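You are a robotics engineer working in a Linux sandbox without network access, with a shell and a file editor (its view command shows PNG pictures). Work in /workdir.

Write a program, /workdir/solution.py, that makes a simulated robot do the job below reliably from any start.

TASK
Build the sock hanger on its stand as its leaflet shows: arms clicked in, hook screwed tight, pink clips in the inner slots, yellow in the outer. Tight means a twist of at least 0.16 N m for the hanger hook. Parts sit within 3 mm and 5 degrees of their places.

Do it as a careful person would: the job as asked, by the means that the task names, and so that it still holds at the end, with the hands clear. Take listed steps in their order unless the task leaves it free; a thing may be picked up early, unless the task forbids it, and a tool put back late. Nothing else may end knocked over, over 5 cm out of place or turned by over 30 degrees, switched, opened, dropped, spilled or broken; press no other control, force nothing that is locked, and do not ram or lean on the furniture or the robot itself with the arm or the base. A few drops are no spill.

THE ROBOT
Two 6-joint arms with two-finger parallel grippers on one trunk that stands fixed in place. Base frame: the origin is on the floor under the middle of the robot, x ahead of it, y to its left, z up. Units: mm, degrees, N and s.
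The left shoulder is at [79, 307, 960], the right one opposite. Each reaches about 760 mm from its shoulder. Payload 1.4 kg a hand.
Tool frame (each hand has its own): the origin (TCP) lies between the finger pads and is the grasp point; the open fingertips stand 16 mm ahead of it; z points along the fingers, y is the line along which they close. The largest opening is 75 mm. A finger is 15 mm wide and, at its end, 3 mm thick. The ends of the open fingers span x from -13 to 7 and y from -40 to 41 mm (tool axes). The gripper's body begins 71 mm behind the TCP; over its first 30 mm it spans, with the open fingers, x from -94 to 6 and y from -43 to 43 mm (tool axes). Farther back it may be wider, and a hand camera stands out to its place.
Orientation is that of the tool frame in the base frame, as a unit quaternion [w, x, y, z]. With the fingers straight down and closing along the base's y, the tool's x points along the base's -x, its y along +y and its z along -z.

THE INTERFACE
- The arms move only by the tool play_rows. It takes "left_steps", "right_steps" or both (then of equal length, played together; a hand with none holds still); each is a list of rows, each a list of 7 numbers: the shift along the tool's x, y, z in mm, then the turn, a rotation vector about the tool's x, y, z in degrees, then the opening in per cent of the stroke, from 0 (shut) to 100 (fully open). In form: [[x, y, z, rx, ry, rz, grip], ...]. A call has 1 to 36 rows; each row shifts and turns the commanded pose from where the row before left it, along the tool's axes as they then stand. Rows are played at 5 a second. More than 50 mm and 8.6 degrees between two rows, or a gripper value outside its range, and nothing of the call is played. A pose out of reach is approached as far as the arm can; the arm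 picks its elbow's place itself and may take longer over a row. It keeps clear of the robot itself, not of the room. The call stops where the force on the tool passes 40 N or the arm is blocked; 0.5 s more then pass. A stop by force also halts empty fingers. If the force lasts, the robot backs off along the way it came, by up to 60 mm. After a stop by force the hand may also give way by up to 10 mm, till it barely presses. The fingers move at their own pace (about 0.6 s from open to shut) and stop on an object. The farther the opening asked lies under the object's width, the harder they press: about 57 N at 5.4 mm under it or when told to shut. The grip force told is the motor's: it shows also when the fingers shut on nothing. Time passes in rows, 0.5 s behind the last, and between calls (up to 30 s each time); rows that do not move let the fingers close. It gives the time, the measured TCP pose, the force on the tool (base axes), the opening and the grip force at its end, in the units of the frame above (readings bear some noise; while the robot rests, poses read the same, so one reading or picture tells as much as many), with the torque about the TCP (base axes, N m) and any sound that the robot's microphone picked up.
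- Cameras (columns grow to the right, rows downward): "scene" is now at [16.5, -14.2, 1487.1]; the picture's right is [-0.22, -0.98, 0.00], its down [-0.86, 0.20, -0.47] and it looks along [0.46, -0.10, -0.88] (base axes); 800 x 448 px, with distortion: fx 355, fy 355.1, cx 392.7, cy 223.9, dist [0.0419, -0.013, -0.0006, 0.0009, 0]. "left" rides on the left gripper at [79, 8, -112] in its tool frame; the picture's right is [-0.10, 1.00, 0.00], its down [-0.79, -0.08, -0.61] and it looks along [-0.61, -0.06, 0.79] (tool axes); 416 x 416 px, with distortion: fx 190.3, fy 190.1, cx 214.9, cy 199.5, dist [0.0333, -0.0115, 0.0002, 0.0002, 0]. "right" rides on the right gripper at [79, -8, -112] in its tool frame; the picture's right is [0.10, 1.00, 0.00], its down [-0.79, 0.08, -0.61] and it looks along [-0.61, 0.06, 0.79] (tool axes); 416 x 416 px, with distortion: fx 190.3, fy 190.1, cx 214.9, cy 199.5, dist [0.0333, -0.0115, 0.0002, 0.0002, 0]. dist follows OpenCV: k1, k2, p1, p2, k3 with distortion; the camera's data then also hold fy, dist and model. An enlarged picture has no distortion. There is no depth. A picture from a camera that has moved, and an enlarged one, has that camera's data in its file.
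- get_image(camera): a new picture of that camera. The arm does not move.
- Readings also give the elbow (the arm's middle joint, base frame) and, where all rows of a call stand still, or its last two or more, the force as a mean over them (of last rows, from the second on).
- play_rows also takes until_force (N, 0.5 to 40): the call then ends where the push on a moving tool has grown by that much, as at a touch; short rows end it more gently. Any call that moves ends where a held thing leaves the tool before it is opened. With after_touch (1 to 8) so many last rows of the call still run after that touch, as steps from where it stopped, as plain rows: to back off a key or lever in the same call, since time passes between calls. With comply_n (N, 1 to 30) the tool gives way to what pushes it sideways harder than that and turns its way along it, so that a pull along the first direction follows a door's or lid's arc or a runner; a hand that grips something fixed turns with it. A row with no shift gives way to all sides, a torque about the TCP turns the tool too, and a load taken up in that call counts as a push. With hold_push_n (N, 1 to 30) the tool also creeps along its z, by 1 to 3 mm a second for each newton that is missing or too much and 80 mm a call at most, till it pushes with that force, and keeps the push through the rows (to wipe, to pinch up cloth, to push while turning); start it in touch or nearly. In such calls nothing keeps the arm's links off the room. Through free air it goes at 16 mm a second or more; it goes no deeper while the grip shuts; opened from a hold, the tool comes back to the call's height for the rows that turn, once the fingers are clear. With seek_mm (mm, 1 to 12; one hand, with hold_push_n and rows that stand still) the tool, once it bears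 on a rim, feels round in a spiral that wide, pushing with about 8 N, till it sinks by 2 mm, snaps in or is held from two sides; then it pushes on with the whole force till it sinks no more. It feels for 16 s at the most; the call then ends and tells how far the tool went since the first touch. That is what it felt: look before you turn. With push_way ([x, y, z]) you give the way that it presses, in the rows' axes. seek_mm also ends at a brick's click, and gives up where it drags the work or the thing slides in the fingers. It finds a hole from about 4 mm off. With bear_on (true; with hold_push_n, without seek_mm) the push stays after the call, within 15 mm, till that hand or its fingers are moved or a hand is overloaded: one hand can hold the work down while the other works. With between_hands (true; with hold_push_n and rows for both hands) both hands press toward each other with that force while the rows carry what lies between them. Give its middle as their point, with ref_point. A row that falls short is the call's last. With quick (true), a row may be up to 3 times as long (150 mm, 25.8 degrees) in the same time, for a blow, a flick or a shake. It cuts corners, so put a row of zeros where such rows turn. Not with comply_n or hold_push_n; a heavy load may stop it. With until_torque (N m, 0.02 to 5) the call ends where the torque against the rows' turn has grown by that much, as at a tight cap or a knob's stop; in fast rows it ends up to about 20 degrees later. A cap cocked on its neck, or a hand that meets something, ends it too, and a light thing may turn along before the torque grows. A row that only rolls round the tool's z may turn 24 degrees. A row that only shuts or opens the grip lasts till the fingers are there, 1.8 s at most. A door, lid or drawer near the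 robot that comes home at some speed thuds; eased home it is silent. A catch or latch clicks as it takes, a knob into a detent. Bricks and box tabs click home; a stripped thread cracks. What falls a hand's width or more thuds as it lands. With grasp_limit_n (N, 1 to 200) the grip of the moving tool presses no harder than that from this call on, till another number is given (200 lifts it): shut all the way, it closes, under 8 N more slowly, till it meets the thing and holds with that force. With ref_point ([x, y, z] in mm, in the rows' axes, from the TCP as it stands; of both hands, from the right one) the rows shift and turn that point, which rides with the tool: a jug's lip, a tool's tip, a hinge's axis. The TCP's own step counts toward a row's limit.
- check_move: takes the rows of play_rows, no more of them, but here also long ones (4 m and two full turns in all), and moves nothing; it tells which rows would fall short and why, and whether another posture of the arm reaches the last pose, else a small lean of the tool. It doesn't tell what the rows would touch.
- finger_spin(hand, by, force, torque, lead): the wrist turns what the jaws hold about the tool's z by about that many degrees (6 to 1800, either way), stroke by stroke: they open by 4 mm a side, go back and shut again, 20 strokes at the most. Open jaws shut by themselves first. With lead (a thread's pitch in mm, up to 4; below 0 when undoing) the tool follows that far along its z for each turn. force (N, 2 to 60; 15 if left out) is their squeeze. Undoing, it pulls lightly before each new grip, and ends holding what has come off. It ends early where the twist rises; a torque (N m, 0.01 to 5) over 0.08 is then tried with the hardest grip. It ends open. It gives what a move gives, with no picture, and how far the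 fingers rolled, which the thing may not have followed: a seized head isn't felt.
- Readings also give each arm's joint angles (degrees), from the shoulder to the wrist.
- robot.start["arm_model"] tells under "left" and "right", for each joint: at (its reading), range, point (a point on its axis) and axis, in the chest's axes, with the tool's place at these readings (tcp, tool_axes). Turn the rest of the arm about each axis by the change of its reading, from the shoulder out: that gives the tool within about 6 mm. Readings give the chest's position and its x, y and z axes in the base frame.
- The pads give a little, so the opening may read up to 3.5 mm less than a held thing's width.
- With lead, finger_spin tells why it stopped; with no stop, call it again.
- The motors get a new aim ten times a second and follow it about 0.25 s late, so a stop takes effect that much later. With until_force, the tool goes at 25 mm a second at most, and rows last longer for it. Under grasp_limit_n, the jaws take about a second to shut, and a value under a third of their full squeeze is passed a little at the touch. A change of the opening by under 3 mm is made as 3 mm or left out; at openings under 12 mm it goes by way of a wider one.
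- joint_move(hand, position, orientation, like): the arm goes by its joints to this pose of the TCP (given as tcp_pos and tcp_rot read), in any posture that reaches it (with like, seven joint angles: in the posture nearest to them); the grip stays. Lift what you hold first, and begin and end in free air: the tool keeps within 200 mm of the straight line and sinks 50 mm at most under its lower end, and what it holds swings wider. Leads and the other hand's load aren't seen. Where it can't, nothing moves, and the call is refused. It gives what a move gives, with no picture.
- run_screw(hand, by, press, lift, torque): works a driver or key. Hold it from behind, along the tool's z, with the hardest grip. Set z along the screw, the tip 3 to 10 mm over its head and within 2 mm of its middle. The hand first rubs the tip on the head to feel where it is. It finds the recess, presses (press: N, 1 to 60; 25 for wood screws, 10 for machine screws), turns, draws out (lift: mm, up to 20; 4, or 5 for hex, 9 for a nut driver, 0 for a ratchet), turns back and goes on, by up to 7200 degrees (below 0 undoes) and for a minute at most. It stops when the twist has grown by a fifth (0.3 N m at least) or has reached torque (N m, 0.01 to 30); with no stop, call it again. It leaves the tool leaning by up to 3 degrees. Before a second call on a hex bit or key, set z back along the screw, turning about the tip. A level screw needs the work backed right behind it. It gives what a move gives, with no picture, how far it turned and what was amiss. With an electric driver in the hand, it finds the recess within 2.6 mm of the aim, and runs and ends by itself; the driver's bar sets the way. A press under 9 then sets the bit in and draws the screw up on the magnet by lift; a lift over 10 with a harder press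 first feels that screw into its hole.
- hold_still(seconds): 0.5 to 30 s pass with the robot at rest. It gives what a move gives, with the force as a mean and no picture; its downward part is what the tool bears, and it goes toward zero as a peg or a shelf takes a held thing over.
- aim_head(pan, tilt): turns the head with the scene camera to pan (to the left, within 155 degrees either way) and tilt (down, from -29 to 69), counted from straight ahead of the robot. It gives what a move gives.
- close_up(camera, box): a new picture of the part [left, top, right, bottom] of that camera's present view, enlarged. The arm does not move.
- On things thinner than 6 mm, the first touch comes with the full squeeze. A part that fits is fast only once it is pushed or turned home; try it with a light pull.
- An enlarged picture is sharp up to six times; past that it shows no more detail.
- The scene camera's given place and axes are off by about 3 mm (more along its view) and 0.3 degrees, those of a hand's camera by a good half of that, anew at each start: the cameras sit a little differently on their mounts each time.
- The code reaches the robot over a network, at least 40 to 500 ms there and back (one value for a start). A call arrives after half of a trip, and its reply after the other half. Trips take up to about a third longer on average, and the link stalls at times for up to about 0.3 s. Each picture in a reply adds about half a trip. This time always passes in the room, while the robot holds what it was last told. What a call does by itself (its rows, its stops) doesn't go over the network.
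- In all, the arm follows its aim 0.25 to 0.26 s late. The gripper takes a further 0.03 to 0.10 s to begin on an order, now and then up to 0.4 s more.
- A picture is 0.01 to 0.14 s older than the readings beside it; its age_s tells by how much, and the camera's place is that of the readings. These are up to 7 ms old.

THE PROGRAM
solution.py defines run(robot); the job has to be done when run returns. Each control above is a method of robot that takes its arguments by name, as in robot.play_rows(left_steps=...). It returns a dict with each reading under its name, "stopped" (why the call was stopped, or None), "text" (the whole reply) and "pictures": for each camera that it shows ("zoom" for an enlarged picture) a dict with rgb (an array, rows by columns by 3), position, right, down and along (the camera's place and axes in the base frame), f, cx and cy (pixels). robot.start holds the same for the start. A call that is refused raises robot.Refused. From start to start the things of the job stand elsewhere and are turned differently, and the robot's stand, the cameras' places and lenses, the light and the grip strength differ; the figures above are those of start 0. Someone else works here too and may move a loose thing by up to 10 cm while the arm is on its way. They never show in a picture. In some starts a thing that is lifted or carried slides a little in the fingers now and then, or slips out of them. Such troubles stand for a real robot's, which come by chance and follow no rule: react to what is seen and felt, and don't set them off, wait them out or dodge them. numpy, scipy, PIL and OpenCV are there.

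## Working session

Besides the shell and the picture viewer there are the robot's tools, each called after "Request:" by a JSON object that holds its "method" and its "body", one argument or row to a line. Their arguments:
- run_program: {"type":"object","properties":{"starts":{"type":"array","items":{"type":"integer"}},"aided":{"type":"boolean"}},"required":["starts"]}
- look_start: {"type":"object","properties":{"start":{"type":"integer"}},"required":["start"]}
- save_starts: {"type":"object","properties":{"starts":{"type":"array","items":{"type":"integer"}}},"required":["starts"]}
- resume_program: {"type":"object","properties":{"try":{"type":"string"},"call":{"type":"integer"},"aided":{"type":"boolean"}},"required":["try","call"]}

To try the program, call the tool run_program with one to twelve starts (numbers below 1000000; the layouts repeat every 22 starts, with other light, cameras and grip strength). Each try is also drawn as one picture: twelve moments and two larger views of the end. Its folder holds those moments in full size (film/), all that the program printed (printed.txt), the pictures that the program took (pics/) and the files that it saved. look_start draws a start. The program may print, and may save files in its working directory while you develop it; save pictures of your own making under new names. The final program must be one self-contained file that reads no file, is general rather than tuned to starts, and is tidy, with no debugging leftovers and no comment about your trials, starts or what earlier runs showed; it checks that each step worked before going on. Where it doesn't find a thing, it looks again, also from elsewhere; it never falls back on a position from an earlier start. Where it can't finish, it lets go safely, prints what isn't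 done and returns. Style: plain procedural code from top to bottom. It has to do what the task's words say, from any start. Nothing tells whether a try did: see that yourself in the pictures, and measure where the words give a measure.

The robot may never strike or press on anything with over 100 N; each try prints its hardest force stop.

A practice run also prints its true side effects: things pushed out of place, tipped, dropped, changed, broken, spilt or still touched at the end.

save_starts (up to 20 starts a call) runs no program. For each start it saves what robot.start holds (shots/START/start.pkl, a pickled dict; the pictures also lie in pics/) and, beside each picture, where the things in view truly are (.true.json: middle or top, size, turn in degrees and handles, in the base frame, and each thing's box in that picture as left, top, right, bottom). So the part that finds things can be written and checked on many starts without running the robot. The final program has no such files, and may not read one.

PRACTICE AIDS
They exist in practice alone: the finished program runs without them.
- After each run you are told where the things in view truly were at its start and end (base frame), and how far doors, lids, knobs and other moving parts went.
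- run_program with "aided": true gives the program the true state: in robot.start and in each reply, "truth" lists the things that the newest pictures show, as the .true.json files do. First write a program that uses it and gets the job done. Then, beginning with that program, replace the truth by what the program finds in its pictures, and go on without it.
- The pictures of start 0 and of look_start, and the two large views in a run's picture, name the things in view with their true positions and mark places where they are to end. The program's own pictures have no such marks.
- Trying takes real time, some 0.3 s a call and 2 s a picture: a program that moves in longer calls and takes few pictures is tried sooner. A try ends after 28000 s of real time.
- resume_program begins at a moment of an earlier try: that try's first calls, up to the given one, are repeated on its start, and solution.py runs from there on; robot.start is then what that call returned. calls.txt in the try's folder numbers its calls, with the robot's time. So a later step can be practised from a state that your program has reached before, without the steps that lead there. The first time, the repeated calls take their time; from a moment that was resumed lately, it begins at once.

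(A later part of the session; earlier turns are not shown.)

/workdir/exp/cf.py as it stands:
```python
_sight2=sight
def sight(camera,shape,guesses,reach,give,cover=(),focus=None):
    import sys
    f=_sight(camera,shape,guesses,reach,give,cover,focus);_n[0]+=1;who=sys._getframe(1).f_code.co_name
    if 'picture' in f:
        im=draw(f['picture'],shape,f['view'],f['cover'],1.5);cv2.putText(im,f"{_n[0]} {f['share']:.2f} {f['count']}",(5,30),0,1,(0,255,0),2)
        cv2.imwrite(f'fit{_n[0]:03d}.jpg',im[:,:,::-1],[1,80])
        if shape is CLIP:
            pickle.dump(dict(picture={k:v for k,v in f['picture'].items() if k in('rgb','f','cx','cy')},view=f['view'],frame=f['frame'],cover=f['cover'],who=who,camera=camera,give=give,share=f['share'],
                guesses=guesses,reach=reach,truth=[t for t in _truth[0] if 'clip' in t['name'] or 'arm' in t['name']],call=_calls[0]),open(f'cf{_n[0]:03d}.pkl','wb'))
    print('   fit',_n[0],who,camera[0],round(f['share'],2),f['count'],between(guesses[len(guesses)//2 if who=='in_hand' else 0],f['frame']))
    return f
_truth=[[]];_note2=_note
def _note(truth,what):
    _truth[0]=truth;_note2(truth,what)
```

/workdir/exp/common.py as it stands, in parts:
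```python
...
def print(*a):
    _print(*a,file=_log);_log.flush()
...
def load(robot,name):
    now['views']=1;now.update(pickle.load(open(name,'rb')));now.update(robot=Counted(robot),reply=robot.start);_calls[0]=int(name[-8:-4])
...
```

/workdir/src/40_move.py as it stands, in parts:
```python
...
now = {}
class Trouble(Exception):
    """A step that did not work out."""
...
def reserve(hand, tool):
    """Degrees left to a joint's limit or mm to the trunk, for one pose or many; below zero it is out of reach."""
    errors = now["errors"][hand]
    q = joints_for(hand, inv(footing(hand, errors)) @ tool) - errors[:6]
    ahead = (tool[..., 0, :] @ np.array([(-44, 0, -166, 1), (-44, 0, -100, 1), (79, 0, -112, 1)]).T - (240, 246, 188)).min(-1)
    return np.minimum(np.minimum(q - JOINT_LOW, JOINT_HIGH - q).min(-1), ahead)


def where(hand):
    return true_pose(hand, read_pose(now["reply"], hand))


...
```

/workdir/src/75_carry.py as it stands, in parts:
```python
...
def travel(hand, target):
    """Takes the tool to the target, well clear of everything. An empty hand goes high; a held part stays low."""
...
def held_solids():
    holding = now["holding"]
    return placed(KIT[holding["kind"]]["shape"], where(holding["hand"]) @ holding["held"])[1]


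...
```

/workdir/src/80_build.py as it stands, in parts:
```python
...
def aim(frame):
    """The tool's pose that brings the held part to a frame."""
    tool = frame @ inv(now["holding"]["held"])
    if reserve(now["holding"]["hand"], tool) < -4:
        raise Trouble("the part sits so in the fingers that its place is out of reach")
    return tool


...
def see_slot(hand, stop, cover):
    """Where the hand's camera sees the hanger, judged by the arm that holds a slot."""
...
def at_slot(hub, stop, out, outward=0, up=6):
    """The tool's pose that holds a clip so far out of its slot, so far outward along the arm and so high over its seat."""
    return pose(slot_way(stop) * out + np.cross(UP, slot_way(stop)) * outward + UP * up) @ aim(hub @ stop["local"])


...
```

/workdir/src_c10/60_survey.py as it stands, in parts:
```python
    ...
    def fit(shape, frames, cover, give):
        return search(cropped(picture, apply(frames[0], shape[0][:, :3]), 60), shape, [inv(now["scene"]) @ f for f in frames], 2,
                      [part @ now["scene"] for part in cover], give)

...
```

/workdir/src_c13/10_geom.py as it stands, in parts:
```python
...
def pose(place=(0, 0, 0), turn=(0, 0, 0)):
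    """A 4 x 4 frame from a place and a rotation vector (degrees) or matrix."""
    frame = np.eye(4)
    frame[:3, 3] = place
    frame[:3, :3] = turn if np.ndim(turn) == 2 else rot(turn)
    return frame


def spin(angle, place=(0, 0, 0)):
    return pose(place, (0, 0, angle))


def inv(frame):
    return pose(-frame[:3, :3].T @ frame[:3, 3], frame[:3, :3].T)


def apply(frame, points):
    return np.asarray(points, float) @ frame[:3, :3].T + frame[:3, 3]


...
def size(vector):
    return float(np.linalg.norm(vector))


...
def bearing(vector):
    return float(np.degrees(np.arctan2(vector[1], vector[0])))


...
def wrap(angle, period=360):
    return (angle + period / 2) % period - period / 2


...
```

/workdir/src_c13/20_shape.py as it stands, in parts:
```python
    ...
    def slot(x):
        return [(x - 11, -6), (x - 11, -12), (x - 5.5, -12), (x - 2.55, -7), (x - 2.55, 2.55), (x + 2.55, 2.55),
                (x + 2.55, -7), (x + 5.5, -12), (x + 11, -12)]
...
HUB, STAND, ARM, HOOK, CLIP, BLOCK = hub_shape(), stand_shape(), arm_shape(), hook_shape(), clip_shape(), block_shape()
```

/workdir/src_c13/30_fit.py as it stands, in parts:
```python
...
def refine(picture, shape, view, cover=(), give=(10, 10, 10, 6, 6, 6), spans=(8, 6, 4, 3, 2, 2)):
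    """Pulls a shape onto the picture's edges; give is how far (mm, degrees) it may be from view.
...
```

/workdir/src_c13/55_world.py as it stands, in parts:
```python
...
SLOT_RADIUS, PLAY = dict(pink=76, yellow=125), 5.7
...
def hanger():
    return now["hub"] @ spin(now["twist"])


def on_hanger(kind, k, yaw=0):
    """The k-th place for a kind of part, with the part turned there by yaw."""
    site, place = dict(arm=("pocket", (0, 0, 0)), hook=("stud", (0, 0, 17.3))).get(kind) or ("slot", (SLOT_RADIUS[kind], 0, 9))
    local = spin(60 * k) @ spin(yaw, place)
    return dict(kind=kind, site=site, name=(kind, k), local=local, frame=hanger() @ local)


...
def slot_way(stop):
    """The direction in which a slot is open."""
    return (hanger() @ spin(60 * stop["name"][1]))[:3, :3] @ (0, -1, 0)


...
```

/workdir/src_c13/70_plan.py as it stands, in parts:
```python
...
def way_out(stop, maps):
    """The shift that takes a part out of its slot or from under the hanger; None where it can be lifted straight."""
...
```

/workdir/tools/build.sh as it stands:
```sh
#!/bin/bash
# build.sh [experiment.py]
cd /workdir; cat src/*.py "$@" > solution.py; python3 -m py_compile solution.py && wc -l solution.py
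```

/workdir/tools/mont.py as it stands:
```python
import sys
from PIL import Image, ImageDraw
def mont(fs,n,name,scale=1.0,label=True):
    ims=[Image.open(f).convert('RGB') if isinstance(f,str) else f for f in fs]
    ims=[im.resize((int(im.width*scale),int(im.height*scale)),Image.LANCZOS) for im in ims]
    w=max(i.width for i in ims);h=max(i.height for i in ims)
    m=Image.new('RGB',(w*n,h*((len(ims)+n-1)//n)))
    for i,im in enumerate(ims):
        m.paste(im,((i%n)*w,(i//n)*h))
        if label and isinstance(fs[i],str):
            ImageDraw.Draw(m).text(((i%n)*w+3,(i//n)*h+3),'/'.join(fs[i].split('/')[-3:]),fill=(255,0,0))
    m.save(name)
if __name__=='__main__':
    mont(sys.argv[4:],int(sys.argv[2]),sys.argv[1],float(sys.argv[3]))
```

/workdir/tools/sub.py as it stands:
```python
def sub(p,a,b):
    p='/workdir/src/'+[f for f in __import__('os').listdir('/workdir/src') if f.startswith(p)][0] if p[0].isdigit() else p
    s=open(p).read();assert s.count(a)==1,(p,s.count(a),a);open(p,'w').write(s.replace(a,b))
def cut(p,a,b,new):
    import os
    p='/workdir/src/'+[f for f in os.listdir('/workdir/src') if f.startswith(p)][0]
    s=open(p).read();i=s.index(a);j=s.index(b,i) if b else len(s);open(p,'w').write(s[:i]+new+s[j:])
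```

```bash
cd /workdir; cat > /tmp/e.py <<'EOF'
import sys;sys.path.insert(0,'/workdir/tools')
from sub import sub,cut
cut('80','def aim(frame):','def downward','''def aim(frame):
    """The tool's pose that brings the held part to a frame. A clip may lean a little to gain reach."""
    hand, tool, pivot = now["holding"]["hand"], frame @ inv(now["holding"]["held"]), apply(frame, (0, 0, -8))
    leans = (0, 2, -2, 4, -4, 6, -6) if now["holding"]["kind"] in SLOT_RADIUS else (0,)
    tool = max((pose(pivot, tool[:3, 1] * angle) @ pose(-pivot) @ tool for angle in leans), key=lambda tool: min(4, reserve(hand, tool)))
    if reserve(hand, tool) < -4:
        raise Trouble("the part sits so in the fingers that its place is out of reach")
    return tool


''')
sub('80','''        short = (where(hand) - at_slot(hub, stop, 0))[:3, 3] @ slot_way(stop)
''','''        short = out_by(hand, hub, stop)
''')
sub('80','''def out_of_slot(hand, stop):''','''def out_by(hand, hub, stop):
    """How far a held clip is from the end of its slot."""
    return (where(hand) @ now["holding"]["held"] - hub @ on_hanger(*stop["name"])["local"])[:3, 3] @ slot_way(stop)


def out_of_slot(hand, stop):''')
sub('80','''    clear, seat, now["twist"] = way_out(stop, None) @ slot_way(stop), on_hanger(*stop["name"])["local"], 0
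''','''    clear, now["twist"] = way_out(stop, None) @ slot_way(stop), 0
''')
sub('80','''short = clear - (where(hand) @ now["holding"]["held"] - see_slot(hand, stop, held_solids()) @ seat)[:3, 3] @ slot_way(stop)''',
 '''short = clear - out_by(hand, see_slot(hand, stop, held_solids()), stop)''')
sub('80','''    travel(hand, at_slot(hanger(), stop, clear, up=80))
''','''    high = max((80, 70, 60, 50), key=lambda up: min(4, reserve(hand, at_slot(hanger(), stop, clear, up=up))))
    travel(hand, at_slot(hanger(), stop, clear, up=high))
''')
sub('80','at_slot(hub, stop, clear, up=80), 1.2)','at_slot(hub, stop, clear, up=high), 1.2)')
sub('75','''    if fit["share"] < 0.45:
        raise Trouble("the %s part is not seen in the fingers" % kind)
    now["holding"]["held"] = inv(where(hand)) @ fit["frame"]
''','''    if fit["share"] < 0.45:
        raise Trouble("the %s part is not seen in the fingers" % kind)
    now["holding"]["held"] = inv(where(hand)) @ fit["frame"]
''')
sub('75','''        if fits[0]["share"] > 0.7:
            break
''','''        if fits[0]["count"] < 55:
            return
        if fits[0]["share"] > 0.7:
            break
''')
sub('75','''"""Sees anew how the held part sits in the fingers; if it seems to have slid, it is sought more widely."""''','''"""Sees anew how the held part sits in the fingers, unless it is hidden; if it seems to have slid, it is sought more widely."""''')
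EOF
python3 /tmp/e.py; grep -h "in_hand" runs/04[1-6]_*/log.txt | awk '$1=="fit"{print $6}' | sort -n | head -30 | tr '\n' ' '
```

```text
29 32 32 34 36 37 55 57 61 63 64 64 64 65 66 66 66 67 69 69 69 69 70 70 70 71 71 71 72 72 
```

```bash
cd /workdir; cat tools/dev.py; cat > tools/yw.py <<'EOF'
import sys,pickle,glob,time;sys.path.insert(0,'/workdir/tools')
from dev import *
T=[-90,-60,-45,-30,-20,-15,-10,-7,-4,-2,0,2,4,7,10,15,20,30,45,60]
print(' '*34,*['%4d'%t for t in T])
for f in sorted(sum([glob.glob(a) for a in sys.argv[1:]],[])):
    d=pickle.load(open(f,'rb'));t0=time.time()
    fits=[refine(d['picture'],CLIP,d['view']@spin(t),d['cover'],(2,2,2,2,2,0.1),(6,4,3,2,2)) for t in T]
    eye=inv(d['view'])[:3,3]-(0,0,-30)
    print(f[5:8],f[-7:-4],d['who'][:7].ljust(7),'az%4d el%3d n%3d'%(wrap(bearing(eye),180),90-np.degrees(np.arccos(eye[2]/size(eye))),fits[10]['count']),*['%4d'%(100*x['share']) for x in fits],round(time.time()-t0,1))
EOF
python3 tools/yw.py 'runs/047_start48/cf*' 'runs/048_start48/cf*'
```

```text
import glob,json,pickle,sys,time,os
for _f in sorted(glob.glob('/workdir/src/*.py')): exec(compile(open(_f).read(),_f,'exec'))
from PIL import Image
sys.path.insert(0,'/workdir/tools')
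from mont import mont
np.set_printoptions(precision=2,suppress=True,linewidth=170)
def loadpic(f):
    p=json.load(open(f.replace('.png','.json')))
    p['rgb']=cv2.imread(f)[:,:,::-1].copy()
    return p
def draw(p,m,X,cover=(),scale=2,im=None,col=(255,0,0)):
    if im is None:im=cv2.resize(p['rgb'],None,fx=scale,fy=scale,interpolation=cv2.INTER_CUBIC)
    for u in in_sight(p,m,X,cover)[1]:
        cv2.circle(im,tuple(int(v) for v in((u+.5)*scale-.5)*16),12,col,-1,cv2.LINE_AA,4)
    return im
def sheet(ims,n,scale=1,name='/tmp/a.png'):
    mont([Image.fromarray(i) if isinstance(i,np.ndarray) else i for i in ims],n,name,scale)
import inspect
def defaults(fn):return {k:v.default for k,v in inspect.signature(fn).parameters.items() if v.default is not inspect._empty}
_ns=[];_mode=[None,0]
def edge(start,end,first,second,curved=False):
    start,end=np.array(start,float),np.array(end,float);n=max(1,round(size(end-start)/1.2))
    if _mode[0]=='rec':_ns.append(n)
    if _mode[0]=='play':n=_ns[_mode[1]];_mode[1]+=1
    return [[*(start+(end-start)*(i+.5)/n),*unit(end-start),*first,*second,curved] for i in range(n)]
def bundle(fn,par,free,obs,Xs,spans,sig=None,psig=3):
    """obs: (picture, group, args, cover, pre) ; view = pre@Xs[group]"""
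    X0=list(Xs);par=dict(par);p0=dict(par);nf=len(free);D=np.zeros((len(Xs),6));sig=np.array(sig if sig is not None else [[10]*6]*len(Xs),float)
    for span in spans:
        cache={};A=[];b=[];w=[]
        for p,g,args,cover,pre in obs:
            if args not in cache:
                _ns.clear();_mode[0]='rec';m=fn(*args,**par);J=[]
                for k in free:
                    _mode[:]=['play',0];J.append((fn(*args,**{**par,k:par[k]+.01})[0][:,:3]-m[0][:,:3]))
                _mode[0]=None;cache[args]=m,J
            m,J=cache[args];X=pre@nudged(X0[g],D[g])
            rows,spots,nn=in_sight(p,m,X,cover)
            if len(rows)<5:continue
            off,wt=nearest_edges(p,spots,nn,span);P=m[0][rows,:3]
            a=np.zeros((len(rows),nf+6*len(Xs)))
            for i,j in enumerate(J):a[:,i]=((pixels(p,apply(X,P+j[rows]))-spots)*nn).sum(1)/.01
            for i,d in enumerate(np.eye(6)*.01):a[:,nf+6*g+i]=((pixels(p,apply(pre@nudged(X0[g],D[g]+d),P))-spots)*nn).sum(1)/.01
            A.append(a);b.append(off);w.append(wt)
        A=np.vstack(A);b=np.concatenate(b);w=np.concatenate(w);K=1/np.r_[[psig]*nf,sig.ravel()]**2;cur=np.r_[[par[k]-p0[k] for k in free],D.ravel()];c=np.zeros(len(K))
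        for k in range(10):
            t=.5*w/(1+((A@c-b)/(max(.5,span/4)*(3 if k<3 else 1)))**2)
            c=np.linalg.solve(A.T@(A*t[:,None])+np.diag(K),A.T@(t*b)-K*cur)
        for k,v in zip(free,c):par[k]+=v
        D+=c[nf:].reshape(-1,6)
    print({k:round(float(v),2) for k,v in par.items()},'share',np.mean((abs(A@c-b)<1)&(w>.15)).round(2))
    return par,[nudged(X,d) for X,d in zip(X0,D)],D
def state(s,run=None):
    f=sorted(glob.glob(f'/workdir/runs/{run or "*"}_start{s}/state.pkl'))[0 if run is None else -1]
    now.clear();now.update(pickle.load(open(f,'rb')));return now['pano']
                                    -90  -60  -45  -30  -20  -15  -10   -7   -4   -2    0    2    4    7   10   15   20   30   45   60
047 001 find    az  -2 el 43 n150   59   58   60   64   69   78   72   73   83   81   82   77   76   76   75   67   69   66   60   59 0.5
047 002 find    az  -3 el 38 n116   63   58   61   69   72   73   84   82   82   79   81   83   82   79   71   60   60   60   57   59 0.5
047 003 in_hand az  -3 el 34 n232   33   30   32   30   38   49   63   58   61   72   79   74   58   48   42   39   35   32   28   30 0.4
047 004 in_hand az  -3 el 35 n256   39   30   35   34   38   52   55   63   66   71   75   77   62   47   38   36   32   35   32   34 0.4
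047 006 in_hand az  -3 el 34 n259   37   31   36   33   35   50   58   64   68   80   84   79   70   53   41   34   31   29   31   30 0.5
047 011 into_sl az  -3 el 41 n 86   74   71   71   76   82   83   82   82   83   80   81   82   83   83   81   83   82   83   75   73 0.4
048 001 find    az  -3 el 42 n130   68   65   64   69   76   81   75   76   74   77   79   83   81   78   77   72   73   67   64   65 0.5
048 002 find    az  -3 el 36 n115   51   48   50   55   62   65   70   70   68   69   74   73   70   68   61   54   55   53   49   53 0.5
048 003 in_hand az  -3 el 30 n238   37   31   30   30   37   46   59   50   64   70   71   73   58   46   41   35   34   29   28   28 0.4
048 004 in_hand az  -3 el 29 n263   31   27   30   30   38   44   58   60   57   61   63   72   64   50   37   32   33   27   26   27 0.4
048 005 in_hand az  -3 el 27 n265   42   38   36   35   42   46   69   77   80   81   86   78   70   59   44   44   41   39   38   38 0.4
048 007 in_hand az  -3 el 26 n264   35   31   35   31   37   47   64   68   67   70   82   79   69   54   45   38   34   31   34   31 0.6
048 012 into_sl az   0 el 31 n111   70   68   63   64   70   74   80   82   90   90   89   89   88   84   79   70   68   67   61   63 0.4
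```

```bash
cd /workdir; tools/build.sh exp/common.py exp/tl.py exp/cf.py; df -h /workdir | tail -1; du -sh runs
```

```text
2406 solution.py
/dev/vda        252G   20G   62G  25% /
19G	runs
```

Request:
{"method": "run_program", "body": {
  "starts": [56,57,58,59,60,61,62,63,64,65,68,71],
  "aided": true
}}

```text
start 56: the program ran to its end; ended at 572 s after 404 calls; force stops 2, the hardest at 46 N; side effects: none; picture: runs/049_start56/film.png
truly, at the start (base frame, mm): hanger arm middle [479.0, 199.0, 738.0], turned -151.0 degrees; pink hanger clip middle [321.0, -64.0, 769.0], turned -140.0 degrees; yellow hanger clip middle [287.0, -92.0, 769.0], turned -140.0 degrees; hanger arm middle [593.0, 243.0, 726.0], turned -68.0 degrees; pink hanger clip middle [316.0, -126.0, 769.0], turned -140.0 degrees; yellow hanger clip middle [349.0, -98.0, 769.0], turned -140.0 degrees; hanger arm middle [525.0, 115.0, 738.0], turned -151.0 degrees; pink hanger clip middle [378.0, -131.0, 769.0], turned -140.0 degrees; yellow hanger clip middle [344.0, -160.0, 769.0], turned -140.0 degrees; hanger arm middle [548.0, 72.0, 738.0], turned -151.0 degrees; pink hanger clip middle [372.0, -193.0, 769.0], turned -140.0 degrees; yellow hanger clip middle [406.0, -165.0, 769.0], turned -140.0 degrees; hanger arm middle [571.0, 30.0, 738.0], turned -151.0 degrees; pink hanger clip middle [434.0, -199.0, 769.0], turned -140.0 degrees; yellow hanger clip middle [401.0, -227.0, 769.0], turned -140.0 degrees; hanger arm middle [593.0, -12.0, 738.0], turned -151.0 degrees
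truly, at the end (base frame, mm): hanger arm middle [479.0, 199.0, 738.0], turned -151.0 degrees; pink hanger clip middle [294.0, -89.0, 769.0], turned -141.0 degrees; yellow hanger clip middle [259.0, -117.0, 769.0], turned -142.0 degrees; hanger arm middle [355.0, 2.0, 726.0], turned -90.0 degrees; pink hanger clip middle [286.0, -151.0, 769.0], turned -142.0 degrees; yellow hanger clip middle [321.0, -124.0, 769.0], turned -142.0 degrees; hanger arm middle [525.0, 115.0, 738.0], turned -151.0 degrees; pink hanger clip middle [348.0, -158.0, 769.0], turned -142.0 degrees; yellow hanger clip middle [313.0, -186.0, 769.0], turned -142.0 degrees; hanger arm middle [567.0, -70.0, 834.0], turned 46.0 degrees; pink hanger clip middle [341.0, -221.0, 769.0], turned -141.0 degrees; yellow hanger clip middle [375.0, -193.0, 769.0], turned -141.0 degrees; hanger arm middle [445.0, -102.0, 797.0], turned 165.0 degrees; pink hanger clip middle [404.0, -227.0, 769.0], turned -141.0 degrees; yellow hanger clip middle [369.0, -255.0, 769.0], turned -141.0 degrees; hanger arm middle [530.0, -196.0, 831.0], turned -76.0 degrees
["hand's camera does not make out the hub", 'hanger on its stand is not seen', 'hanger on its stand is not seen', 'hanger on its stand is not seen', 'hanger on its stand is not seen', 'hanger on its stand is not seen', 'hanger on its stand is not seen', 'hanger on its stand is not seen', 'Not done: 3 arm part(s) not in place, 1 hook']
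calls 404 real 672 built 3

start 57: the program ran to its end; ended at 1635 s after 1070 calls; force stops 0; side effects: none; picture: runs/049_start57/film.png
truly, at the start (base frame, mm): hanger arm middle [291.0, 173.0, 738.0], turned -72.0 degrees; pink hanger clip middle [350.0, -193.0, 769.0], turned -87.0 degrees; yellow hanger clip middle [352.0, -237.0, 769.0], turned -87.0 degrees; hanger arm middle [337.0, 188.0, 738.0], turned -72.0 degrees; pink hanger clip middle [396.0, -235.0, 769.0], turned -87.0 degrees; yellow hanger clip middle [394.0, -191.0, 769.0], turned -87.0 degrees; hanger arm middle [382.0, 204.0, 738.0], turned -72.0 degrees; pink hanger clip middle [437.0, -188.0, 769.0], turned -87.0 degrees; yellow hanger clip middle [440.0, -232.0, 769.0], turned -87.0 degrees; hanger arm middle [428.0, 219.0, 738.0], turned -72.0 degrees; pink hanger clip middle [484.0, -230.0, 769.0], turned -87.0 degrees; yellow hanger clip middle [481.0, -186.0, 769.0], turned -87.0 degrees; hanger arm middle [473.0, 234.0, 738.0], turned -72.0 degrees; pink hanger clip middle [525.0, -183.0, 769.0], turned -87.0 degrees; yellow hanger clip middle [528.0, -227.0, 769.0], turned -87.0 degrees; hanger arm middle [519.0, 249.0, 738.0], turned -72.0 degrees
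truly, at the end (base frame, mm): hanger arm middle [441.0, 70.0, 810.0], turned 149.0 degrees; pink hanger clip middle [571.0, -9.0, 788.0], turned -44.0 degrees; yellow hanger clip middle [506.0, 154.0, 788.0], turned -90.0 degrees; hanger arm middle [569.0, -10.0, 810.0], turned -31.0 degrees; pink hanger clip middle [505.0, 106.0, 788.0], turned -90.0 degrees; yellow hanger clip middle [614.0, 91.0, 788.0], turned -152.0 degrees; hanger arm middle [507.0, 105.0, 810.0], turned 90.0 degrees; pink hanger clip middle [572.0, 68.0, 788.0], turned -151.0 degrees; yellow hanger clip middle [505.0, -94.0, 788.0], turned -91.0 degrees; hanger arm middle [439.0, -6.0, 810.0], turned -151.0 degrees; pink hanger clip middle [440.0, -8.0, 788.0], turned -150.0 degrees; yellow hanger clip middle [397.0, -31.0, 788.0], turned -151.0 degrees; hanger arm middle [572.0, 65.0, 810.0], turned 29.0 degrees; pink hanger clip middle [505.0, -47.0, 788.0], turned -91.0 degrees; yellow hanger clip middle [397.0, 93.0, 788.0], turned -30.0 degrees; hanger arm middle [503.0, -46.0, 810.0], turned -91.0 degrees
['The sock hanger is built.']
calls 1070 real 1532 built 19

start 58: the program ran to its end; ended at 3429 s after 2194 calls; force stops 0; side effects: none; picture: runs/049_start58/film.png
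truly, at the start (base frame, mm): hanger arm middle [255.0, 166.0, 738.0], turned -107.0 degrees; pink hanger clip middle [286.0, -201.0, 769.0], turned -106.0 degrees; yellow hanger clip middle [273.0, -244.0, 769.0], turned -106.0 degrees; hanger arm middle [306.0, -31.0, 726.0], turned -69.0 degrees; pink hanger clip middle [316.0, -256.0, 769.0], turned -106.0 degrees; yellow hanger clip middle [328.0, -214.0, 769.0], turned -106.0 degrees; hanger arm middle [347.0, 139.0, 738.0], turned -107.0 degrees; pink hanger clip middle [370.0, -226.0, 769.0], turned -106.0 degrees; yellow hanger clip middle [358.0, -268.0, 769.0], turned -106.0 degrees; hanger arm middle [360.0, 262.0, 726.0], turned 173.0 degrees; pink hanger clip middle [400.0, -280.0, 769.0], turned -106.0 degrees; yellow hanger clip middle [412.0, -238.0, 769.0], turned -106.0 degrees; hanger arm middle [439.0, 111.0, 738.0], turned -107.0 degrees; pink hanger clip middle [455.0, -250.0, 769.0], turned -106.0 degrees; yellow hanger clip middle [442.0, -293.0, 769.0], turned -106.0 degrees; hanger arm middle [485.0, 97.0, 738.0], turned -107.0 degrees
truly, at the end (base frame, mm): hanger arm middle [499.0, 5.0, 810.0], turned 96.0 degrees; pink hanger clip middle [444.0, -114.0, 788.0], turned -144.0 degrees; yellow hanger clip middle [518.0, -194.0, 788.0], turned -85.0 degrees; hanger arm middle [573.0, -103.0, 810.0], turned -25.0 degrees; pink hanger clip middle [436.0, -40.0, 788.0], turned 156.0 degrees; yellow hanger clip middle [492.0, 53.0, 788.0], turned -84.0 degrees; hanger arm middle [511.0, -146.0, 810.0], turned -85.0 degrees; pink hanger clip middle [568.0, -29.0, 788.0], turned -145.0 degrees; yellow hanger clip middle [404.0, -143.0, 788.0], turned -145.0 degrees; hanger arm middle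 [437.0, -38.0, 810.0], turned 155.0 degrees; pink hanger clip middle [574.0, -101.0, 788.0], turned -26.0 degrees; yellow hanger clip middle [391.0, -19.0, 788.0], turned -24.0 degrees; hanger arm middle [443.0, -113.0, 810.0], turned -144.0 degrees; pink hanger clip middle [497.0, 5.0, 788.0], turned -82.0 degrees; yellow hanger clip middle [619.0, -121.0, 788.0], turned -25.0 degrees; hanger arm middle [569.0, -31.0, 811.0], turned 31.0 degrees
['Setback: a part slipped out of the right han', 'Setback: a part slipped out of the left hand', 'left hand met something on its way', 'left hand met something on its way', "hand's camera does not make out an arm's sl", 'Setback: no way was found to bring the next', 'Setback: no way was found to bring the next', 'Setback: no way was found to bring the next', 'Setback: no way was found to bring the next', 'Setback: no way was found to bring the next', 'Setback: no way was found to bring the next', 'Setback: no way was found to bring the next', 'Setback: no way was found to bring the next', 'Not done: 1 yellow part(s) not in place']
calls 2194 real 3335 built 18

start 59: the program ran to its end; ended at 1702 s after 1138 calls; force stops 0; side effects: none; picture: runs/049_start59/film.png
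truly, at the start (base frame, mm): hanger arm middle [344.0, 163.0, 738.0], turned -86.0 degrees; pink hanger clip middle [448.0, -228.0, 769.0], turned -83.0 degrees; yellow hanger clip middle [453.0, -271.0, 769.0], turned -83.0 degrees; hanger arm middle [392.0, 167.0, 738.0], turned -86.0 degrees; pink hanger clip middle [497.0, -266.0, 769.0], turned -83.0 degrees; yellow hanger clip middle [492.0, -222.0, 769.0], turned -83.0 degrees; hanger arm middle [440.0, 171.0, 738.0], turned -86.0 degrees; pink hanger clip middle [536.0, -217.0, 769.0], turned -83.0 degrees; yellow hanger clip middle [541.0, -261.0, 769.0], turned -83.0 degrees; hanger arm middle [446.0, 0.0, 726.0], turned -78.0 degrees; pink hanger clip middle [584.0, -256.0, 769.0], turned -83.0 degrees; yellow hanger clip middle [579.0, -212.0, 769.0], turned -83.0 degrees; hanger arm middle [536.0, 178.0, 738.0], turned -86.0 degrees; pink hanger clip middle [623.0, -207.0, 769.0], turned -83.0 degrees; yellow hanger clip middle [628.0, -251.0, 769.0], turned -83.0 degrees; hanger arm middle [584.0, 181.0, 738.0], turned -86.0 degrees
truly, at the end (base frame, mm): hanger arm middle [553.0, -145.0, 810.0], turned -90.0 degrees; pink hanger clip middle [621.0, -31.0, 788.0], turned -150.0 degrees; yellow hanger clip middle [555.0, 56.0, 788.0], turned -90.0 degrees; hanger arm middle [491.0, -31.0, 810.0], turned 150.0 degrees; pink hanger clip middle [491.0, -108.0, 788.0], turned -150.0 degrees; yellow hanger clip middle [663.0, -7.0, 788.0], turned -150.0 degrees; hanger arm middle [557.0, 6.0, 810.0], turned 90.0 degrees; pink hanger clip middle [556.0, -146.0, 788.0], turned -92.0 degrees; yellow hanger clip middle [663.0, -132.0, 788.0], turned -29.0 degrees; hanger arm middle [621.0, -33.0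, 810.0], turned 30.0 degrees; pink hanger clip middle [555.0, 6.0, 788.0], turned -90.0 degrees; yellow hanger clip middle [556.0, -195.0, 788.0], turned -90.0 degrees; hanger arm middle [620.0, -109.0, 810.0], turned -30.0 degrees; pink hanger clip middle [490.0, -32.0, 788.0], turned -29.0 degrees; yellow hanger clip middle [448.0, -7.0, 788.0], turned -30.0 degrees; hanger arm middle [489.0, -107.0, 810.0], turned -150.0 degrees
['The sock hanger is built.']
calls 1138 real 1632 built 19

start 60: the program ran to its end; ended at 1856 s after 1143 calls; force stops 0; side effects: none; picture: runs/049_start60/film.png
truly, at the start (base frame, mm): hanger arm middle [316.0, 43.0, 738.0], turned -71.0 degrees; pink hanger clip middle [434.0, -304.0, 769.0], turned -60.0 degrees; yellow hanger clip middle [456.0, -342.0, 769.0], turned -60.0 degrees; hanger arm middle [361.0, 59.0, 738.0], turned -71.0 degrees; pink hanger clip middle [494.0, -320.0, 769.0], turned -60.0 degrees; yellow hanger clip middle [472.0, -282.0, 769.0], turned -60.0 degrees; hanger arm middle [407.0, 74.0, 738.0], turned -71.0 degrees; pink hanger clip middle [510.0, -260.0, 769.0], turned -60.0 degrees; yellow hanger clip middle [532.0, -298.0, 769.0], turned -60.0 degrees; hanger arm middle [452.0, 90.0, 738.0], turned -71.0 degrees; pink hanger clip middle [570.0, -276.0, 769.0], turned -60.0 degrees; yellow hanger clip middle [548.0, -238.0, 769.0], turned -60.0 degrees; hanger arm middle [497.0, 106.0, 738.0], turned -71.0 degrees; pink hanger clip middle [587.0, -216.0, 769.0], turned -60.0 degrees; yellow hanger clip middle [608.0, -254.0, 769.0], turned -60.0 degrees; hanger arm middle [543.0, 122.0, 738.0], turned -71.0 degrees
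truly, at the end (base frame, mm): hanger arm middle [553.0, -145.0, 810.0], turned -91.0 degrees; pink hanger clip middle [622.0, -109.0, 788.0], turned -31.0 degrees; yellow hanger clip middle [558.0, 55.0, 788.0], turned -91.0 degrees; hanger arm middle [559.0, 5.0, 810.0], turned 88.0 degrees; pink hanger clip middle [556.0, 7.0, 788.0], turned -92.0 degrees; yellow hanger clip middle [447.0, -130.0, 788.0], turned 28.0 degrees; hanger arm middle [491.0, -30.0, 810.0], turned 149.0 degrees; pink hanger clip middle [555.0, -145.0, 788.0], turned 88.0 degrees; yellow hanger clip middle [664.0, -8.0, 788.0], turned 30.0 degrees; hanger arm middle [488.0, -105.0, 810.0], turned -151.0 degrees; pink hanger clip middle [621.0, -32.0, 788.0], turned -148.0 degrees; yellow hanger clip middle [448.0, -7.0, 788.0], turned -31.0 degrees; hanger arm middle [619.0, -110.0, 810.0], turned -31.0 degrees; pink hanger clip middle [489.0, -107.0, 788.0], turned -151.0 degrees; yellow hanger clip middle [664.0, -133.0, 788.0], turned -32.0 degrees; hanger arm middle [622.0, -34.0, 810.0], turned 29.0 degrees
['Setback: a part slipped out of the right han', 'The sock hanger is built.']
calls 1143 real 1711 built 19

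start 61: the program ran to its end; ended at 1599 s after 1087 calls; force stops 0; side effects: none; picture: runs/049_start61/film.png
truly, at the start (base frame, mm): hanger arm middle [323.0, 101.0, 738.0], turned -96.0 degrees; pink hanger clip middle [408.0, -250.0, 769.0], turned -59.0 degrees; yellow hanger clip middle [430.0, -288.0, 769.0], turned -59.0 degrees; hanger arm middle [371.0, 96.0, 738.0], turned -96.0 degrees; pink hanger clip middle [468.0, -266.0, 769.0], turned -59.0 degrees; yellow hanger clip middle [446.0, -228.0, 769.0], turned -59.0 degrees; hanger arm middle [418.0, 91.0, 738.0], turned -96.0 degrees; pink hanger clip middle [483.0, -205.0, 769.0], turned -59.0 degrees; yellow hanger clip middle [506.0, -243.0, 769.0], turned -59.0 degrees; hanger arm middle [466.0, 85.0, 738.0], turned -96.0 degrees; pink hanger clip middle [544.0, -221.0, 769.0], turned -59.0 degrees; yellow hanger clip middle [521.0, -183.0, 769.0], turned -59.0 degrees; hanger arm middle [514.0, 80.0, 738.0], turned -96.0 degrees; pink hanger clip middle [559.0, -160.0, 769.0], turned -59.0 degrees; yellow hanger clip middle [582.0, -198.0, 769.0], turned -59.0 degrees; hanger arm middle [561.0, 75.0, 738.0], turned -96.0 degrees
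truly, at the end (base frame, mm): hanger arm middle [441.0, -31.0, 810.0], turned 150.0 degrees; pink hanger clip middle [571.0, -107.0, 788.0], turned -28.0 degrees; yellow hanger clip middle [507.0, -194.0, 788.0], turned -90.0 degrees; hanger arm middle [504.0, -146.0, 810.0], turned -89.0 degrees; pink hanger clip middle [571.0, -31.0, 788.0], turned 30.0 degrees; yellow hanger clip middle [614.0, -8.0, 788.0], turned -152.0 degrees; hanger arm middle [507.0, 5.0, 810.0], turned 90.0 degrees; pink hanger clip middle [440.0, -108.0, 788.0], turned -150.0 degrees; yellow hanger clip middle [505.0, 55.0, 788.0], turned -90.0 degrees; hanger arm middle [439.0, -107.0, 810.0], turned -150.0 degrees; pink hanger clip middle [440.0, -33.0, 788.0], turned -29.0 degrees; yellow hanger clip middle [398.0, -133.0, 788.0], turned -150.0 degrees; hanger arm middle [571.0, -34.0, 810.0], turned 30.0 degrees; pink hanger clip middle [505.0, 6.0, 788.0], turned -89.0 degrees; yellow hanger clip middle [614.0, -132.0, 788.0], turned -30.0 degrees; hanger arm middle [570.0, -109.0, 810.0], turned -29.0 degrees
['The sock hanger is built.']
calls 1087 real 1562 built 19

start 62: the program ran to its end; ended at 2337 s after 1288 calls; force stops 0; side effects: none; picture: runs/049_start62/film.png
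truly, at the start (base frame, mm): hanger arm middle [338.0, 192.0, 738.0], turned -95.0 degrees; pink hanger clip middle [354.0, -254.0, 769.0], turned -78.0 degrees; yellow hanger clip middle [363.0, -297.0, 769.0], turned -78.0 degrees; hanger arm middle [386.0, 188.0, 738.0], turned -95.0 degrees; pink hanger clip middle [406.0, -288.0, 769.0], turned -78.0 degrees; yellow hanger clip middle [397.0, -245.0, 769.0], turned -78.0 degrees; hanger arm middle [442.0, 9.0, 726.0], turned -161.0 degrees; pink hanger clip middle [440.0, -236.0, 769.0], turned -78.0 degrees; yellow hanger clip middle [449.0, -279.0, 769.0], turned -78.0 degrees; hanger arm middle [482.0, 179.0, 738.0], turned -95.0 degrees; pink hanger clip middle [492.0, -269.0, 769.0], turned -78.0 degrees; yellow hanger clip middle [483.0, -226.0, 769.0], turned -78.0 degrees; hanger arm middle [529.0, 174.0, 738.0], turned -95.0 degrees; pink hanger clip middle [526.0, -217.0, 769.0], turned -78.0 degrees; yellow hanger clip middle [535.0, -260.0, 769.0], turned -78.0 degrees; hanger arm middle [577.0, 170.0, 738.0], turned -95.0 degrees
truly, at the end (base frame, mm): hanger arm middle [538.0, -106.0, 810.0], turned -150.0 degrees; pink hanger clip middle [605.0, 5.0, 788.0], turned -90.0 degrees; yellow hanger clip middle [497.0, -132.0, 788.0], turned -151.0 degrees; hanger arm middle [603.0, -145.0, 810.0], turned -90.0 degrees; pink hanger clip middle [606.0, -146.0, 788.0], turned -91.0 degrees; yellow hanger clip middle [606.0, 55.0, 788.0], turned -90.0 degrees; hanger arm middle [607.0, 6.0, 810.0], turned 89.0 degrees; pink hanger clip middle [540.0, -108.0, 788.0], turned -151.0 degrees; yellow hanger clip middle [497.0, -9.0, 788.0], turned -29.0 degrees; hanger arm middle [670.0, -109.0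, 810.0], turned -29.0 degrees; pink hanger clip middle [671.0, -31.0, 788.0], turned -149.0 degrees; yellow hanger clip middle [713.0, -131.0, 788.0], turned -30.0 degrees; hanger arm middle [671.0, -34.0, 810.0], turned 30.0 degrees; pink hanger clip middle [671.0, -108.0, 788.0], turned -29.0 degrees; yellow hanger clip middle [605.0, -194.0, 788.0], turned -90.0 degrees; hanger arm middle [540.0, -31.0, 810.0], turned 150.0 degrees
['hook is not seen on the stud', 'The sock hanger is built.']
calls 1288 real 2048 built 19

start 63: the program ran to its end; ended at 1531 s after 978 calls; force stops 0; side effects: none; picture: runs/049_start63/film.png
truly, at the start (base frame, mm): hanger arm middle [413.0, -25.0, 726.0], turned -3.0 degrees; pink hanger clip middle [363.0, -308.0, 769.0], turned -92.0 degrees; yellow hanger clip middle [361.0, -352.0, 769.0], turned -92.0 degrees; hanger arm middle [350.0, 161.0, 738.0], turned -96.0 degrees; pink hanger clip middle [405.0, -354.0, 769.0], turned -92.0 degrees; yellow hanger clip middle [407.0, -310.0, 769.0], turned -92.0 degrees; hanger arm middle [398.0, 156.0, 738.0], turned -96.0 degrees; pink hanger clip middle [451.0, -311.0, 769.0], turned -92.0 degrees; yellow hanger clip middle [449.0, -355.0, 769.0], turned -92.0 degrees; hanger arm middle [445.0, 151.0, 738.0], turned -96.0 degrees; pink hanger clip middle [493.0, -357.0, 769.0], turned -92.0 degrees; yellow hanger clip middle [495.0, -313.0, 769.0], turned -92.0 degrees; hanger arm middle [493.0, 146.0, 738.0], turned -96.0 degrees; pink hanger clip middle [539.0, -314.0, 769.0], turned -92.0 degrees; yellow hanger clip middle [537.0, -358.0, 769.0], turned -92.0 degrees; hanger arm middle [541.0, 141.0, 738.0], turned -96.0 degrees
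truly, at the end (base frame, mm): hanger arm middle [556.0, -44.0, 810.0], turned 90.0 degrees; pink hanger clip middle [621.0, -157.0, 788.0], turned -31.0 degrees; yellow hanger clip middle [555.0, -244.0, 788.0], turned -91.0 degrees; hanger arm middle [620.0, -159.0, 810.0], turned -30.0 degrees; pink hanger clip middle [621.0, -80.0, 788.0], turned -150.0 degrees; yellow hanger clip middle [448.0, -183.0, 788.0], turned 30.0 degrees; hanger arm middle [489.0, -157.0, 810.0], turned -150.0 degrees; pink hanger clip middle [489.0, -83.0, 788.0], turned -30.0 degrees; yellow hanger clip middle [447.0, -58.0, 788.0], turned -30.0 degrees; hanger arm middle [490.0, -81.0, 810.0], turned 150.0 degrees; pink hanger clip middle [556.0, -195.0, 788.0], turned -92.0 degrees; yellow hanger clip middle [554.0, 6.0, 788.0], turned -89.0 degrees; hanger arm middle [621.0, -83.0, 810.0], turned 31.0 degrees; pink hanger clip middle [489.0, -159.0, 788.0], turned -151.0 degrees; yellow hanger clip middle [662.0, -56.0, 788.0], turned -149.0 degrees; hanger arm middle [553.0, -195.0, 810.0], turned -90.0 degrees
['The sock hanger is built.']
calls 978 real 1466 built 19

start 64: the program ran to its end; ended at 1745 s after 1187 calls; force stops 0; side effects: none; picture: runs/049_start64/film.png
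truly, at the start (base frame, mm): hanger arm middle [289.0, 165.0, 738.0], turned -86.0 degrees; pink hanger clip middle [427.0, -204.0, 769.0], turned -61.0 degrees; yellow hanger clip middle [448.0, -243.0, 769.0], turned -61.0 degrees; hanger arm middle [337.0, 168.0, 738.0], turned -86.0 degrees; pink hanger clip middle [487.0, -221.0, 769.0], turned -61.0 degrees; yellow hanger clip middle [466.0, -183.0, 769.0], turned -61.0 degrees; hanger arm middle [385.0, 172.0, 738.0], turned -86.0 degrees; pink hanger clip middle [504.0, -162.0, 769.0], turned -61.0 degrees; yellow hanger clip middle [525.0, -200.0, 769.0], turned -61.0 degrees; hanger arm middle [433.0, 175.0, 738.0], turned -86.0 degrees; pink hanger clip middle [564.0, -179.0, 769.0], turned -61.0 degrees; yellow hanger clip middle [543.0, -140.0, 769.0], turned -61.0 degrees; hanger arm middle [481.0, 178.0, 738.0], turned -86.0 degrees; pink hanger clip middle [581.0, -119.0, 769.0], turned -61.0 degrees; yellow hanger clip middle [603.0, -158.0, 769.0], turned -61.0 degrees; hanger arm middle [529.0, 182.0, 738.0], turned -86.0 degrees
truly, at the end (base frame, mm): hanger arm middle [555.0, -96.0, 810.0], turned -89.0 degrees; pink hanger clip middle [620.0, 19.0, 788.0], turned -150.0 degrees; yellow hanger clip middle [448.0, 43.0, 788.0], turned -31.0 degrees; hanger arm middle [490.0, 18.0, 810.0], turned 150.0 degrees; pink hanger clip middle [554.0, 57.0, 788.0], turned -90.0 degrees; yellow hanger clip middle [663.0, 42.0, 788.0], turned -150.0 degrees; hanger arm middle [489.0, -58.0, 810.0], turned -149.0 degrees; pink hanger clip middle [621.0, -57.0, 788.0], turned -33.0 degrees; yellow hanger clip middle [663.0, -82.0, 788.0], turned -31.0 degrees; hanger arm middle [620.0, -58.0,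 810.0], turned -29.0 degrees; pink hanger clip middle [491.0, -59.0, 788.0], turned 30.0 degrees; yellow hanger clip middle [558.0, -146.0, 788.0], turned -89.0 degrees; hanger arm middle [556.0, 55.0, 810.0], turned 90.0 degrees; pink hanger clip middle [556.0, -95.0, 788.0], turned -90.0 degrees; yellow hanger clip middle [555.0, 105.0, 788.0], turned -90.0 degrees; hanger arm middle [621.0, 17.0, 810.0], turned 30.0 degrees
['Setback: a part slipped out of the left hand', 'The sock hanger is built.']
calls 1187 real 1735 built 19

start 65: the program ran to its end; ended at 2368 s after 1421 calls; force stops 1, the hardest at 46 N; side effects: none; picture: runs/049_start65/film.png
truly, at the start (base frame, mm): hanger arm middle [345.0, 65.0, 738.0], turned -87.0 degrees; pink hanger clip middle [432.0, -229.0, 769.0], turned -101.0 degrees; yellow hanger clip middle [424.0, -272.0, 769.0], turned -101.0 degrees; hanger arm middle [393.0, 68.0, 738.0], turned -87.0 degrees; pink hanger clip middle [467.0, -281.0, 769.0], turned -101.0 degrees; yellow hanger clip middle [476.0, -237.0, 769.0], turned -101.0 degrees; hanger arm middle [441.0, 71.0, 738.0], turned -87.0 degrees; pink hanger clip middle [519.0, -245.0, 769.0], turned -101.0 degrees; yellow hanger clip middle [511.0, -289.0, 769.0], turned -101.0 degrees; hanger arm middle [489.0, 74.0, 738.0], turned -87.0 degrees; pink hanger clip middle [554.0, -297.0, 769.0], turned -101.0 degrees; yellow hanger clip middle [562.0, -254.0, 769.0], turned -101.0 degrees; hanger arm middle [537.0, 76.0, 738.0], turned -87.0 degrees; pink hanger clip middle [605.0, -262.0, 769.0], turned -101.0 degrees; yellow hanger clip middle [597.0, -305.0, 769.0], turned -101.0 degrees; hanger arm middle [619.0, 295.0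, 726.0], turned 9.0 degrees
truly, at the end (base frame, mm): hanger arm middle [539.0, -106.0, 810.0], turned -150.0 degrees; pink hanger clip middle [672.0, -34.0, 788.0], turned -151.0 degrees; yellow hanger clip middle [605.0, -194.0, 788.0], turned 90.0 degrees; hanger arm middle [603.0, -145.0, 810.0], turned -90.0 degrees; pink hanger clip middle [670.0, -109.0, 788.0], turned -35.0 degrees; yellow hanger clip middle [714.0, -132.0, 788.0], turned -32.0 degrees; hanger arm middle [671.0, -34.0, 810.0], turned 30.0 degrees; pink hanger clip middle [539.0, -108.0, 788.0], turned -150.0 degrees; yellow hanger clip middle [607.0, 55.0, 788.0], turned -91.0 degrees; hanger arm middle [608.0, 6.0, 810.0], turned 89.0 degrees; pink hanger clip middle [540.0, -31.0, 788.0], turned -29.0 degrees; yellow hanger clip middle [714.0, -7.0, 788.0], turned 30.0 degrees; hanger arm middle [540.0, -31.0, 810.0], turned 150.0 degrees; pink hanger clip middle [606.0, 7.0, 788.0], turned -91.0 degrees; yellow hanger clip middle [496.0, -8.0, 788.0], turned -29.0 degrees; hanger arm middle [669.0, -109.0, 810.0], turned -30.0 degrees
["hand's camera does not make out an arm's sl", 'pink part is not where it was seen', "hand's camera does not make out an arm's sl", 'The sock hanger is built.']
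calls 1421 real 2171 built 19

start 68: the program ran to its end; ended at 2163 s after 1148 calls; force stops 1, the hardest at 46 N; side effects: none; picture: runs/049_start68/film.png
truly, at the start (base frame, mm): hanger arm middle [368.0, -17.0, 738.0], turned -59.0 degrees; pink hanger clip middle [344.0, -191.0, 769.0], turned -97.0 degrees; yellow hanger clip middle [339.0, -235.0, 769.0], turned -97.0 degrees; hanger arm middle [409.0, 8.0, 738.0], turned -59.0 degrees; pink hanger clip middle [383.0, -240.0, 769.0], turned -97.0 degrees; yellow hanger clip middle [388.0, -196.0, 769.0], turned -97.0 degrees; hanger arm middle [450.0, 32.0, 738.0], turned -59.0 degrees; pink hanger clip middle [432.0, -202.0, 769.0], turned -97.0 degrees; yellow hanger clip middle [426.0, -246.0, 769.0], turned -97.0 degrees; hanger arm middle [491.0, 57.0, 738.0], turned -59.0 degrees; pink hanger clip middle [470.0, -251.0, 769.0], turned -97.0 degrees; yellow hanger clip middle [475.0, -207.0, 769.0], turned -97.0 degrees; hanger arm middle [532.0, 82.0, 738.0], turned -59.0 degrees; pink hanger clip middle [519.0, -213.0, 769.0], turned -97.0 degrees; yellow hanger clip middle [514.0, -256.0, 769.0], turned -97.0 degrees; hanger arm middle [574.0, 107.0, 738.0], turned -59.0 degrees
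truly, at the end (base frame, mm): hanger arm middle [539.0, -106.0, 810.0], turned -151.0 degrees; pink hanger clip middle [672.0, -108.0, 788.0], turned -32.0 degrees; yellow hanger clip middle [496.0, -130.0, 788.0], turned -152.0 degrees; hanger arm middle [672.0, -34.0, 810.0], turned 30.0 degrees; pink hanger clip middle [540.0, -32.0, 788.0], turned 149.0 degrees; yellow hanger clip middle [606.0, 54.0, 788.0], turned -90.0 degrees; hanger arm middle [607.0, 6.0, 810.0], turned 89.0 degrees; pink hanger clip middle [606.0, 7.0, 788.0], turned -90.0 degrees; yellow hanger clip middle [714.0, -9.0, 788.0], turned -149.0 degrees; hanger arm middle [670.0, -109.0, 810.0], turned -30.0 degrees; pink hanger clip middle [673.0, -33.0, 788.0], turned -150.0 degrees; yellow hanger clip middle [714.0, -132.0, 788.0], turned -31.0 degrees; hanger arm middle [541.0, -31.0, 810.0], turned 150.0 degrees; pink hanger clip middle [539.0, -106.0, 788.0], turned -153.0 degrees; yellow hanger clip middle [498.0, -7.0, 788.0], turned -30.0 degrees; hanger arm middle [603.0, -145.0, 810.0], turned -90.0 degrees
['The sock hanger is built.']
calls 1148 real 1857 built 19

start 71: the program ran to its end; ended at 2111 s after 1228 calls; force stops 0; side effects: none; picture: runs/049_start71/film.png
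truly, at the start (base frame, mm): hanger arm middle [381.0, 169.0, 738.0], turned -81.0 degrees; pink hanger clip middle [411.0, -183.0, 769.0], turned -101.0 degrees; yellow hanger clip middle [403.0, -226.0, 769.0], turned -101.0 degrees; hanger arm middle [461.0, 17.0, 726.0], turned -165.0 degrees; pink hanger clip middle [446.0, -235.0, 769.0], turned -101.0 degrees; yellow hanger clip middle [454.0, -191.0, 769.0], turned -101.0 degrees; hanger arm middle [444.0, 319.0, 726.0], turned 166.0 degrees; pink hanger clip middle [497.0, -200.0, 769.0], turned -101.0 degrees; yellow hanger clip middle [489.0, -243.0, 769.0], turned -101.0 degrees; hanger arm middle [524.0, 191.0, 738.0], turned -81.0 degrees; pink hanger clip middle [532.0, -251.0, 769.0], turned -101.0 degrees; yellow hanger clip middle [541.0, -208.0, 769.0], turned -101.0 degrees; hanger arm middle [571.0, 199.0, 738.0], turned -81.0 degrees; pink hanger clip middle [584.0, -217.0, 769.0], turned -101.0 degrees; yellow hanger clip middle [575.0, -260.0, 769.0], turned -101.0 degrees; hanger arm middle [619.0, 206.0, 738.0], turned -81.0 degrees
truly, at the end (base frame, mm): hanger arm middle [604.0, -95.0, 810.0], turned -90.0 degrees; pink hanger clip middle [670.0, 19.0, 788.0], turned -149.0 degrees; yellow hanger clip middle [713.0, 44.0, 788.0], turned -150.0 degrees; hanger arm middle [671.0, 17.0, 810.0], turned 30.0 degrees; pink hanger clip middle [605.0, 56.0, 788.0], turned -90.0 degrees; yellow hanger clip middle [714.0, -82.0, 788.0], turned -30.0 degrees; hanger arm middle [607.0, 56.0, 810.0], turned 89.0 degrees; pink hanger clip middle [606.0, -96.0, 788.0], turned -90.0 degrees; yellow hanger clip middle [606.0, 105.0, 788.0], turned -90.0 degrees; hanger arm middle [539.0,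 -56.0, 810.0], turned -150.0 degrees; pink hanger clip middle [540.0, 18.0, 788.0], turned -29.0 degrees; yellow hanger clip middle [498.0, -83.0, 788.0], turned -150.0 degrees; hanger arm middle [670.0, -59.0, 810.0], turned -30.0 degrees; pink hanger clip middle [671.0, -57.0, 788.0], turned -30.0 degrees; yellow hanger clip middle [606.0, -145.0, 788.0], turned -90.0 degrees; hanger arm middle [541.0, 19.0, 810.0], turned 150.0 degrees
['The sock hanger is built.']
calls 1228 real 1928 built 19
```

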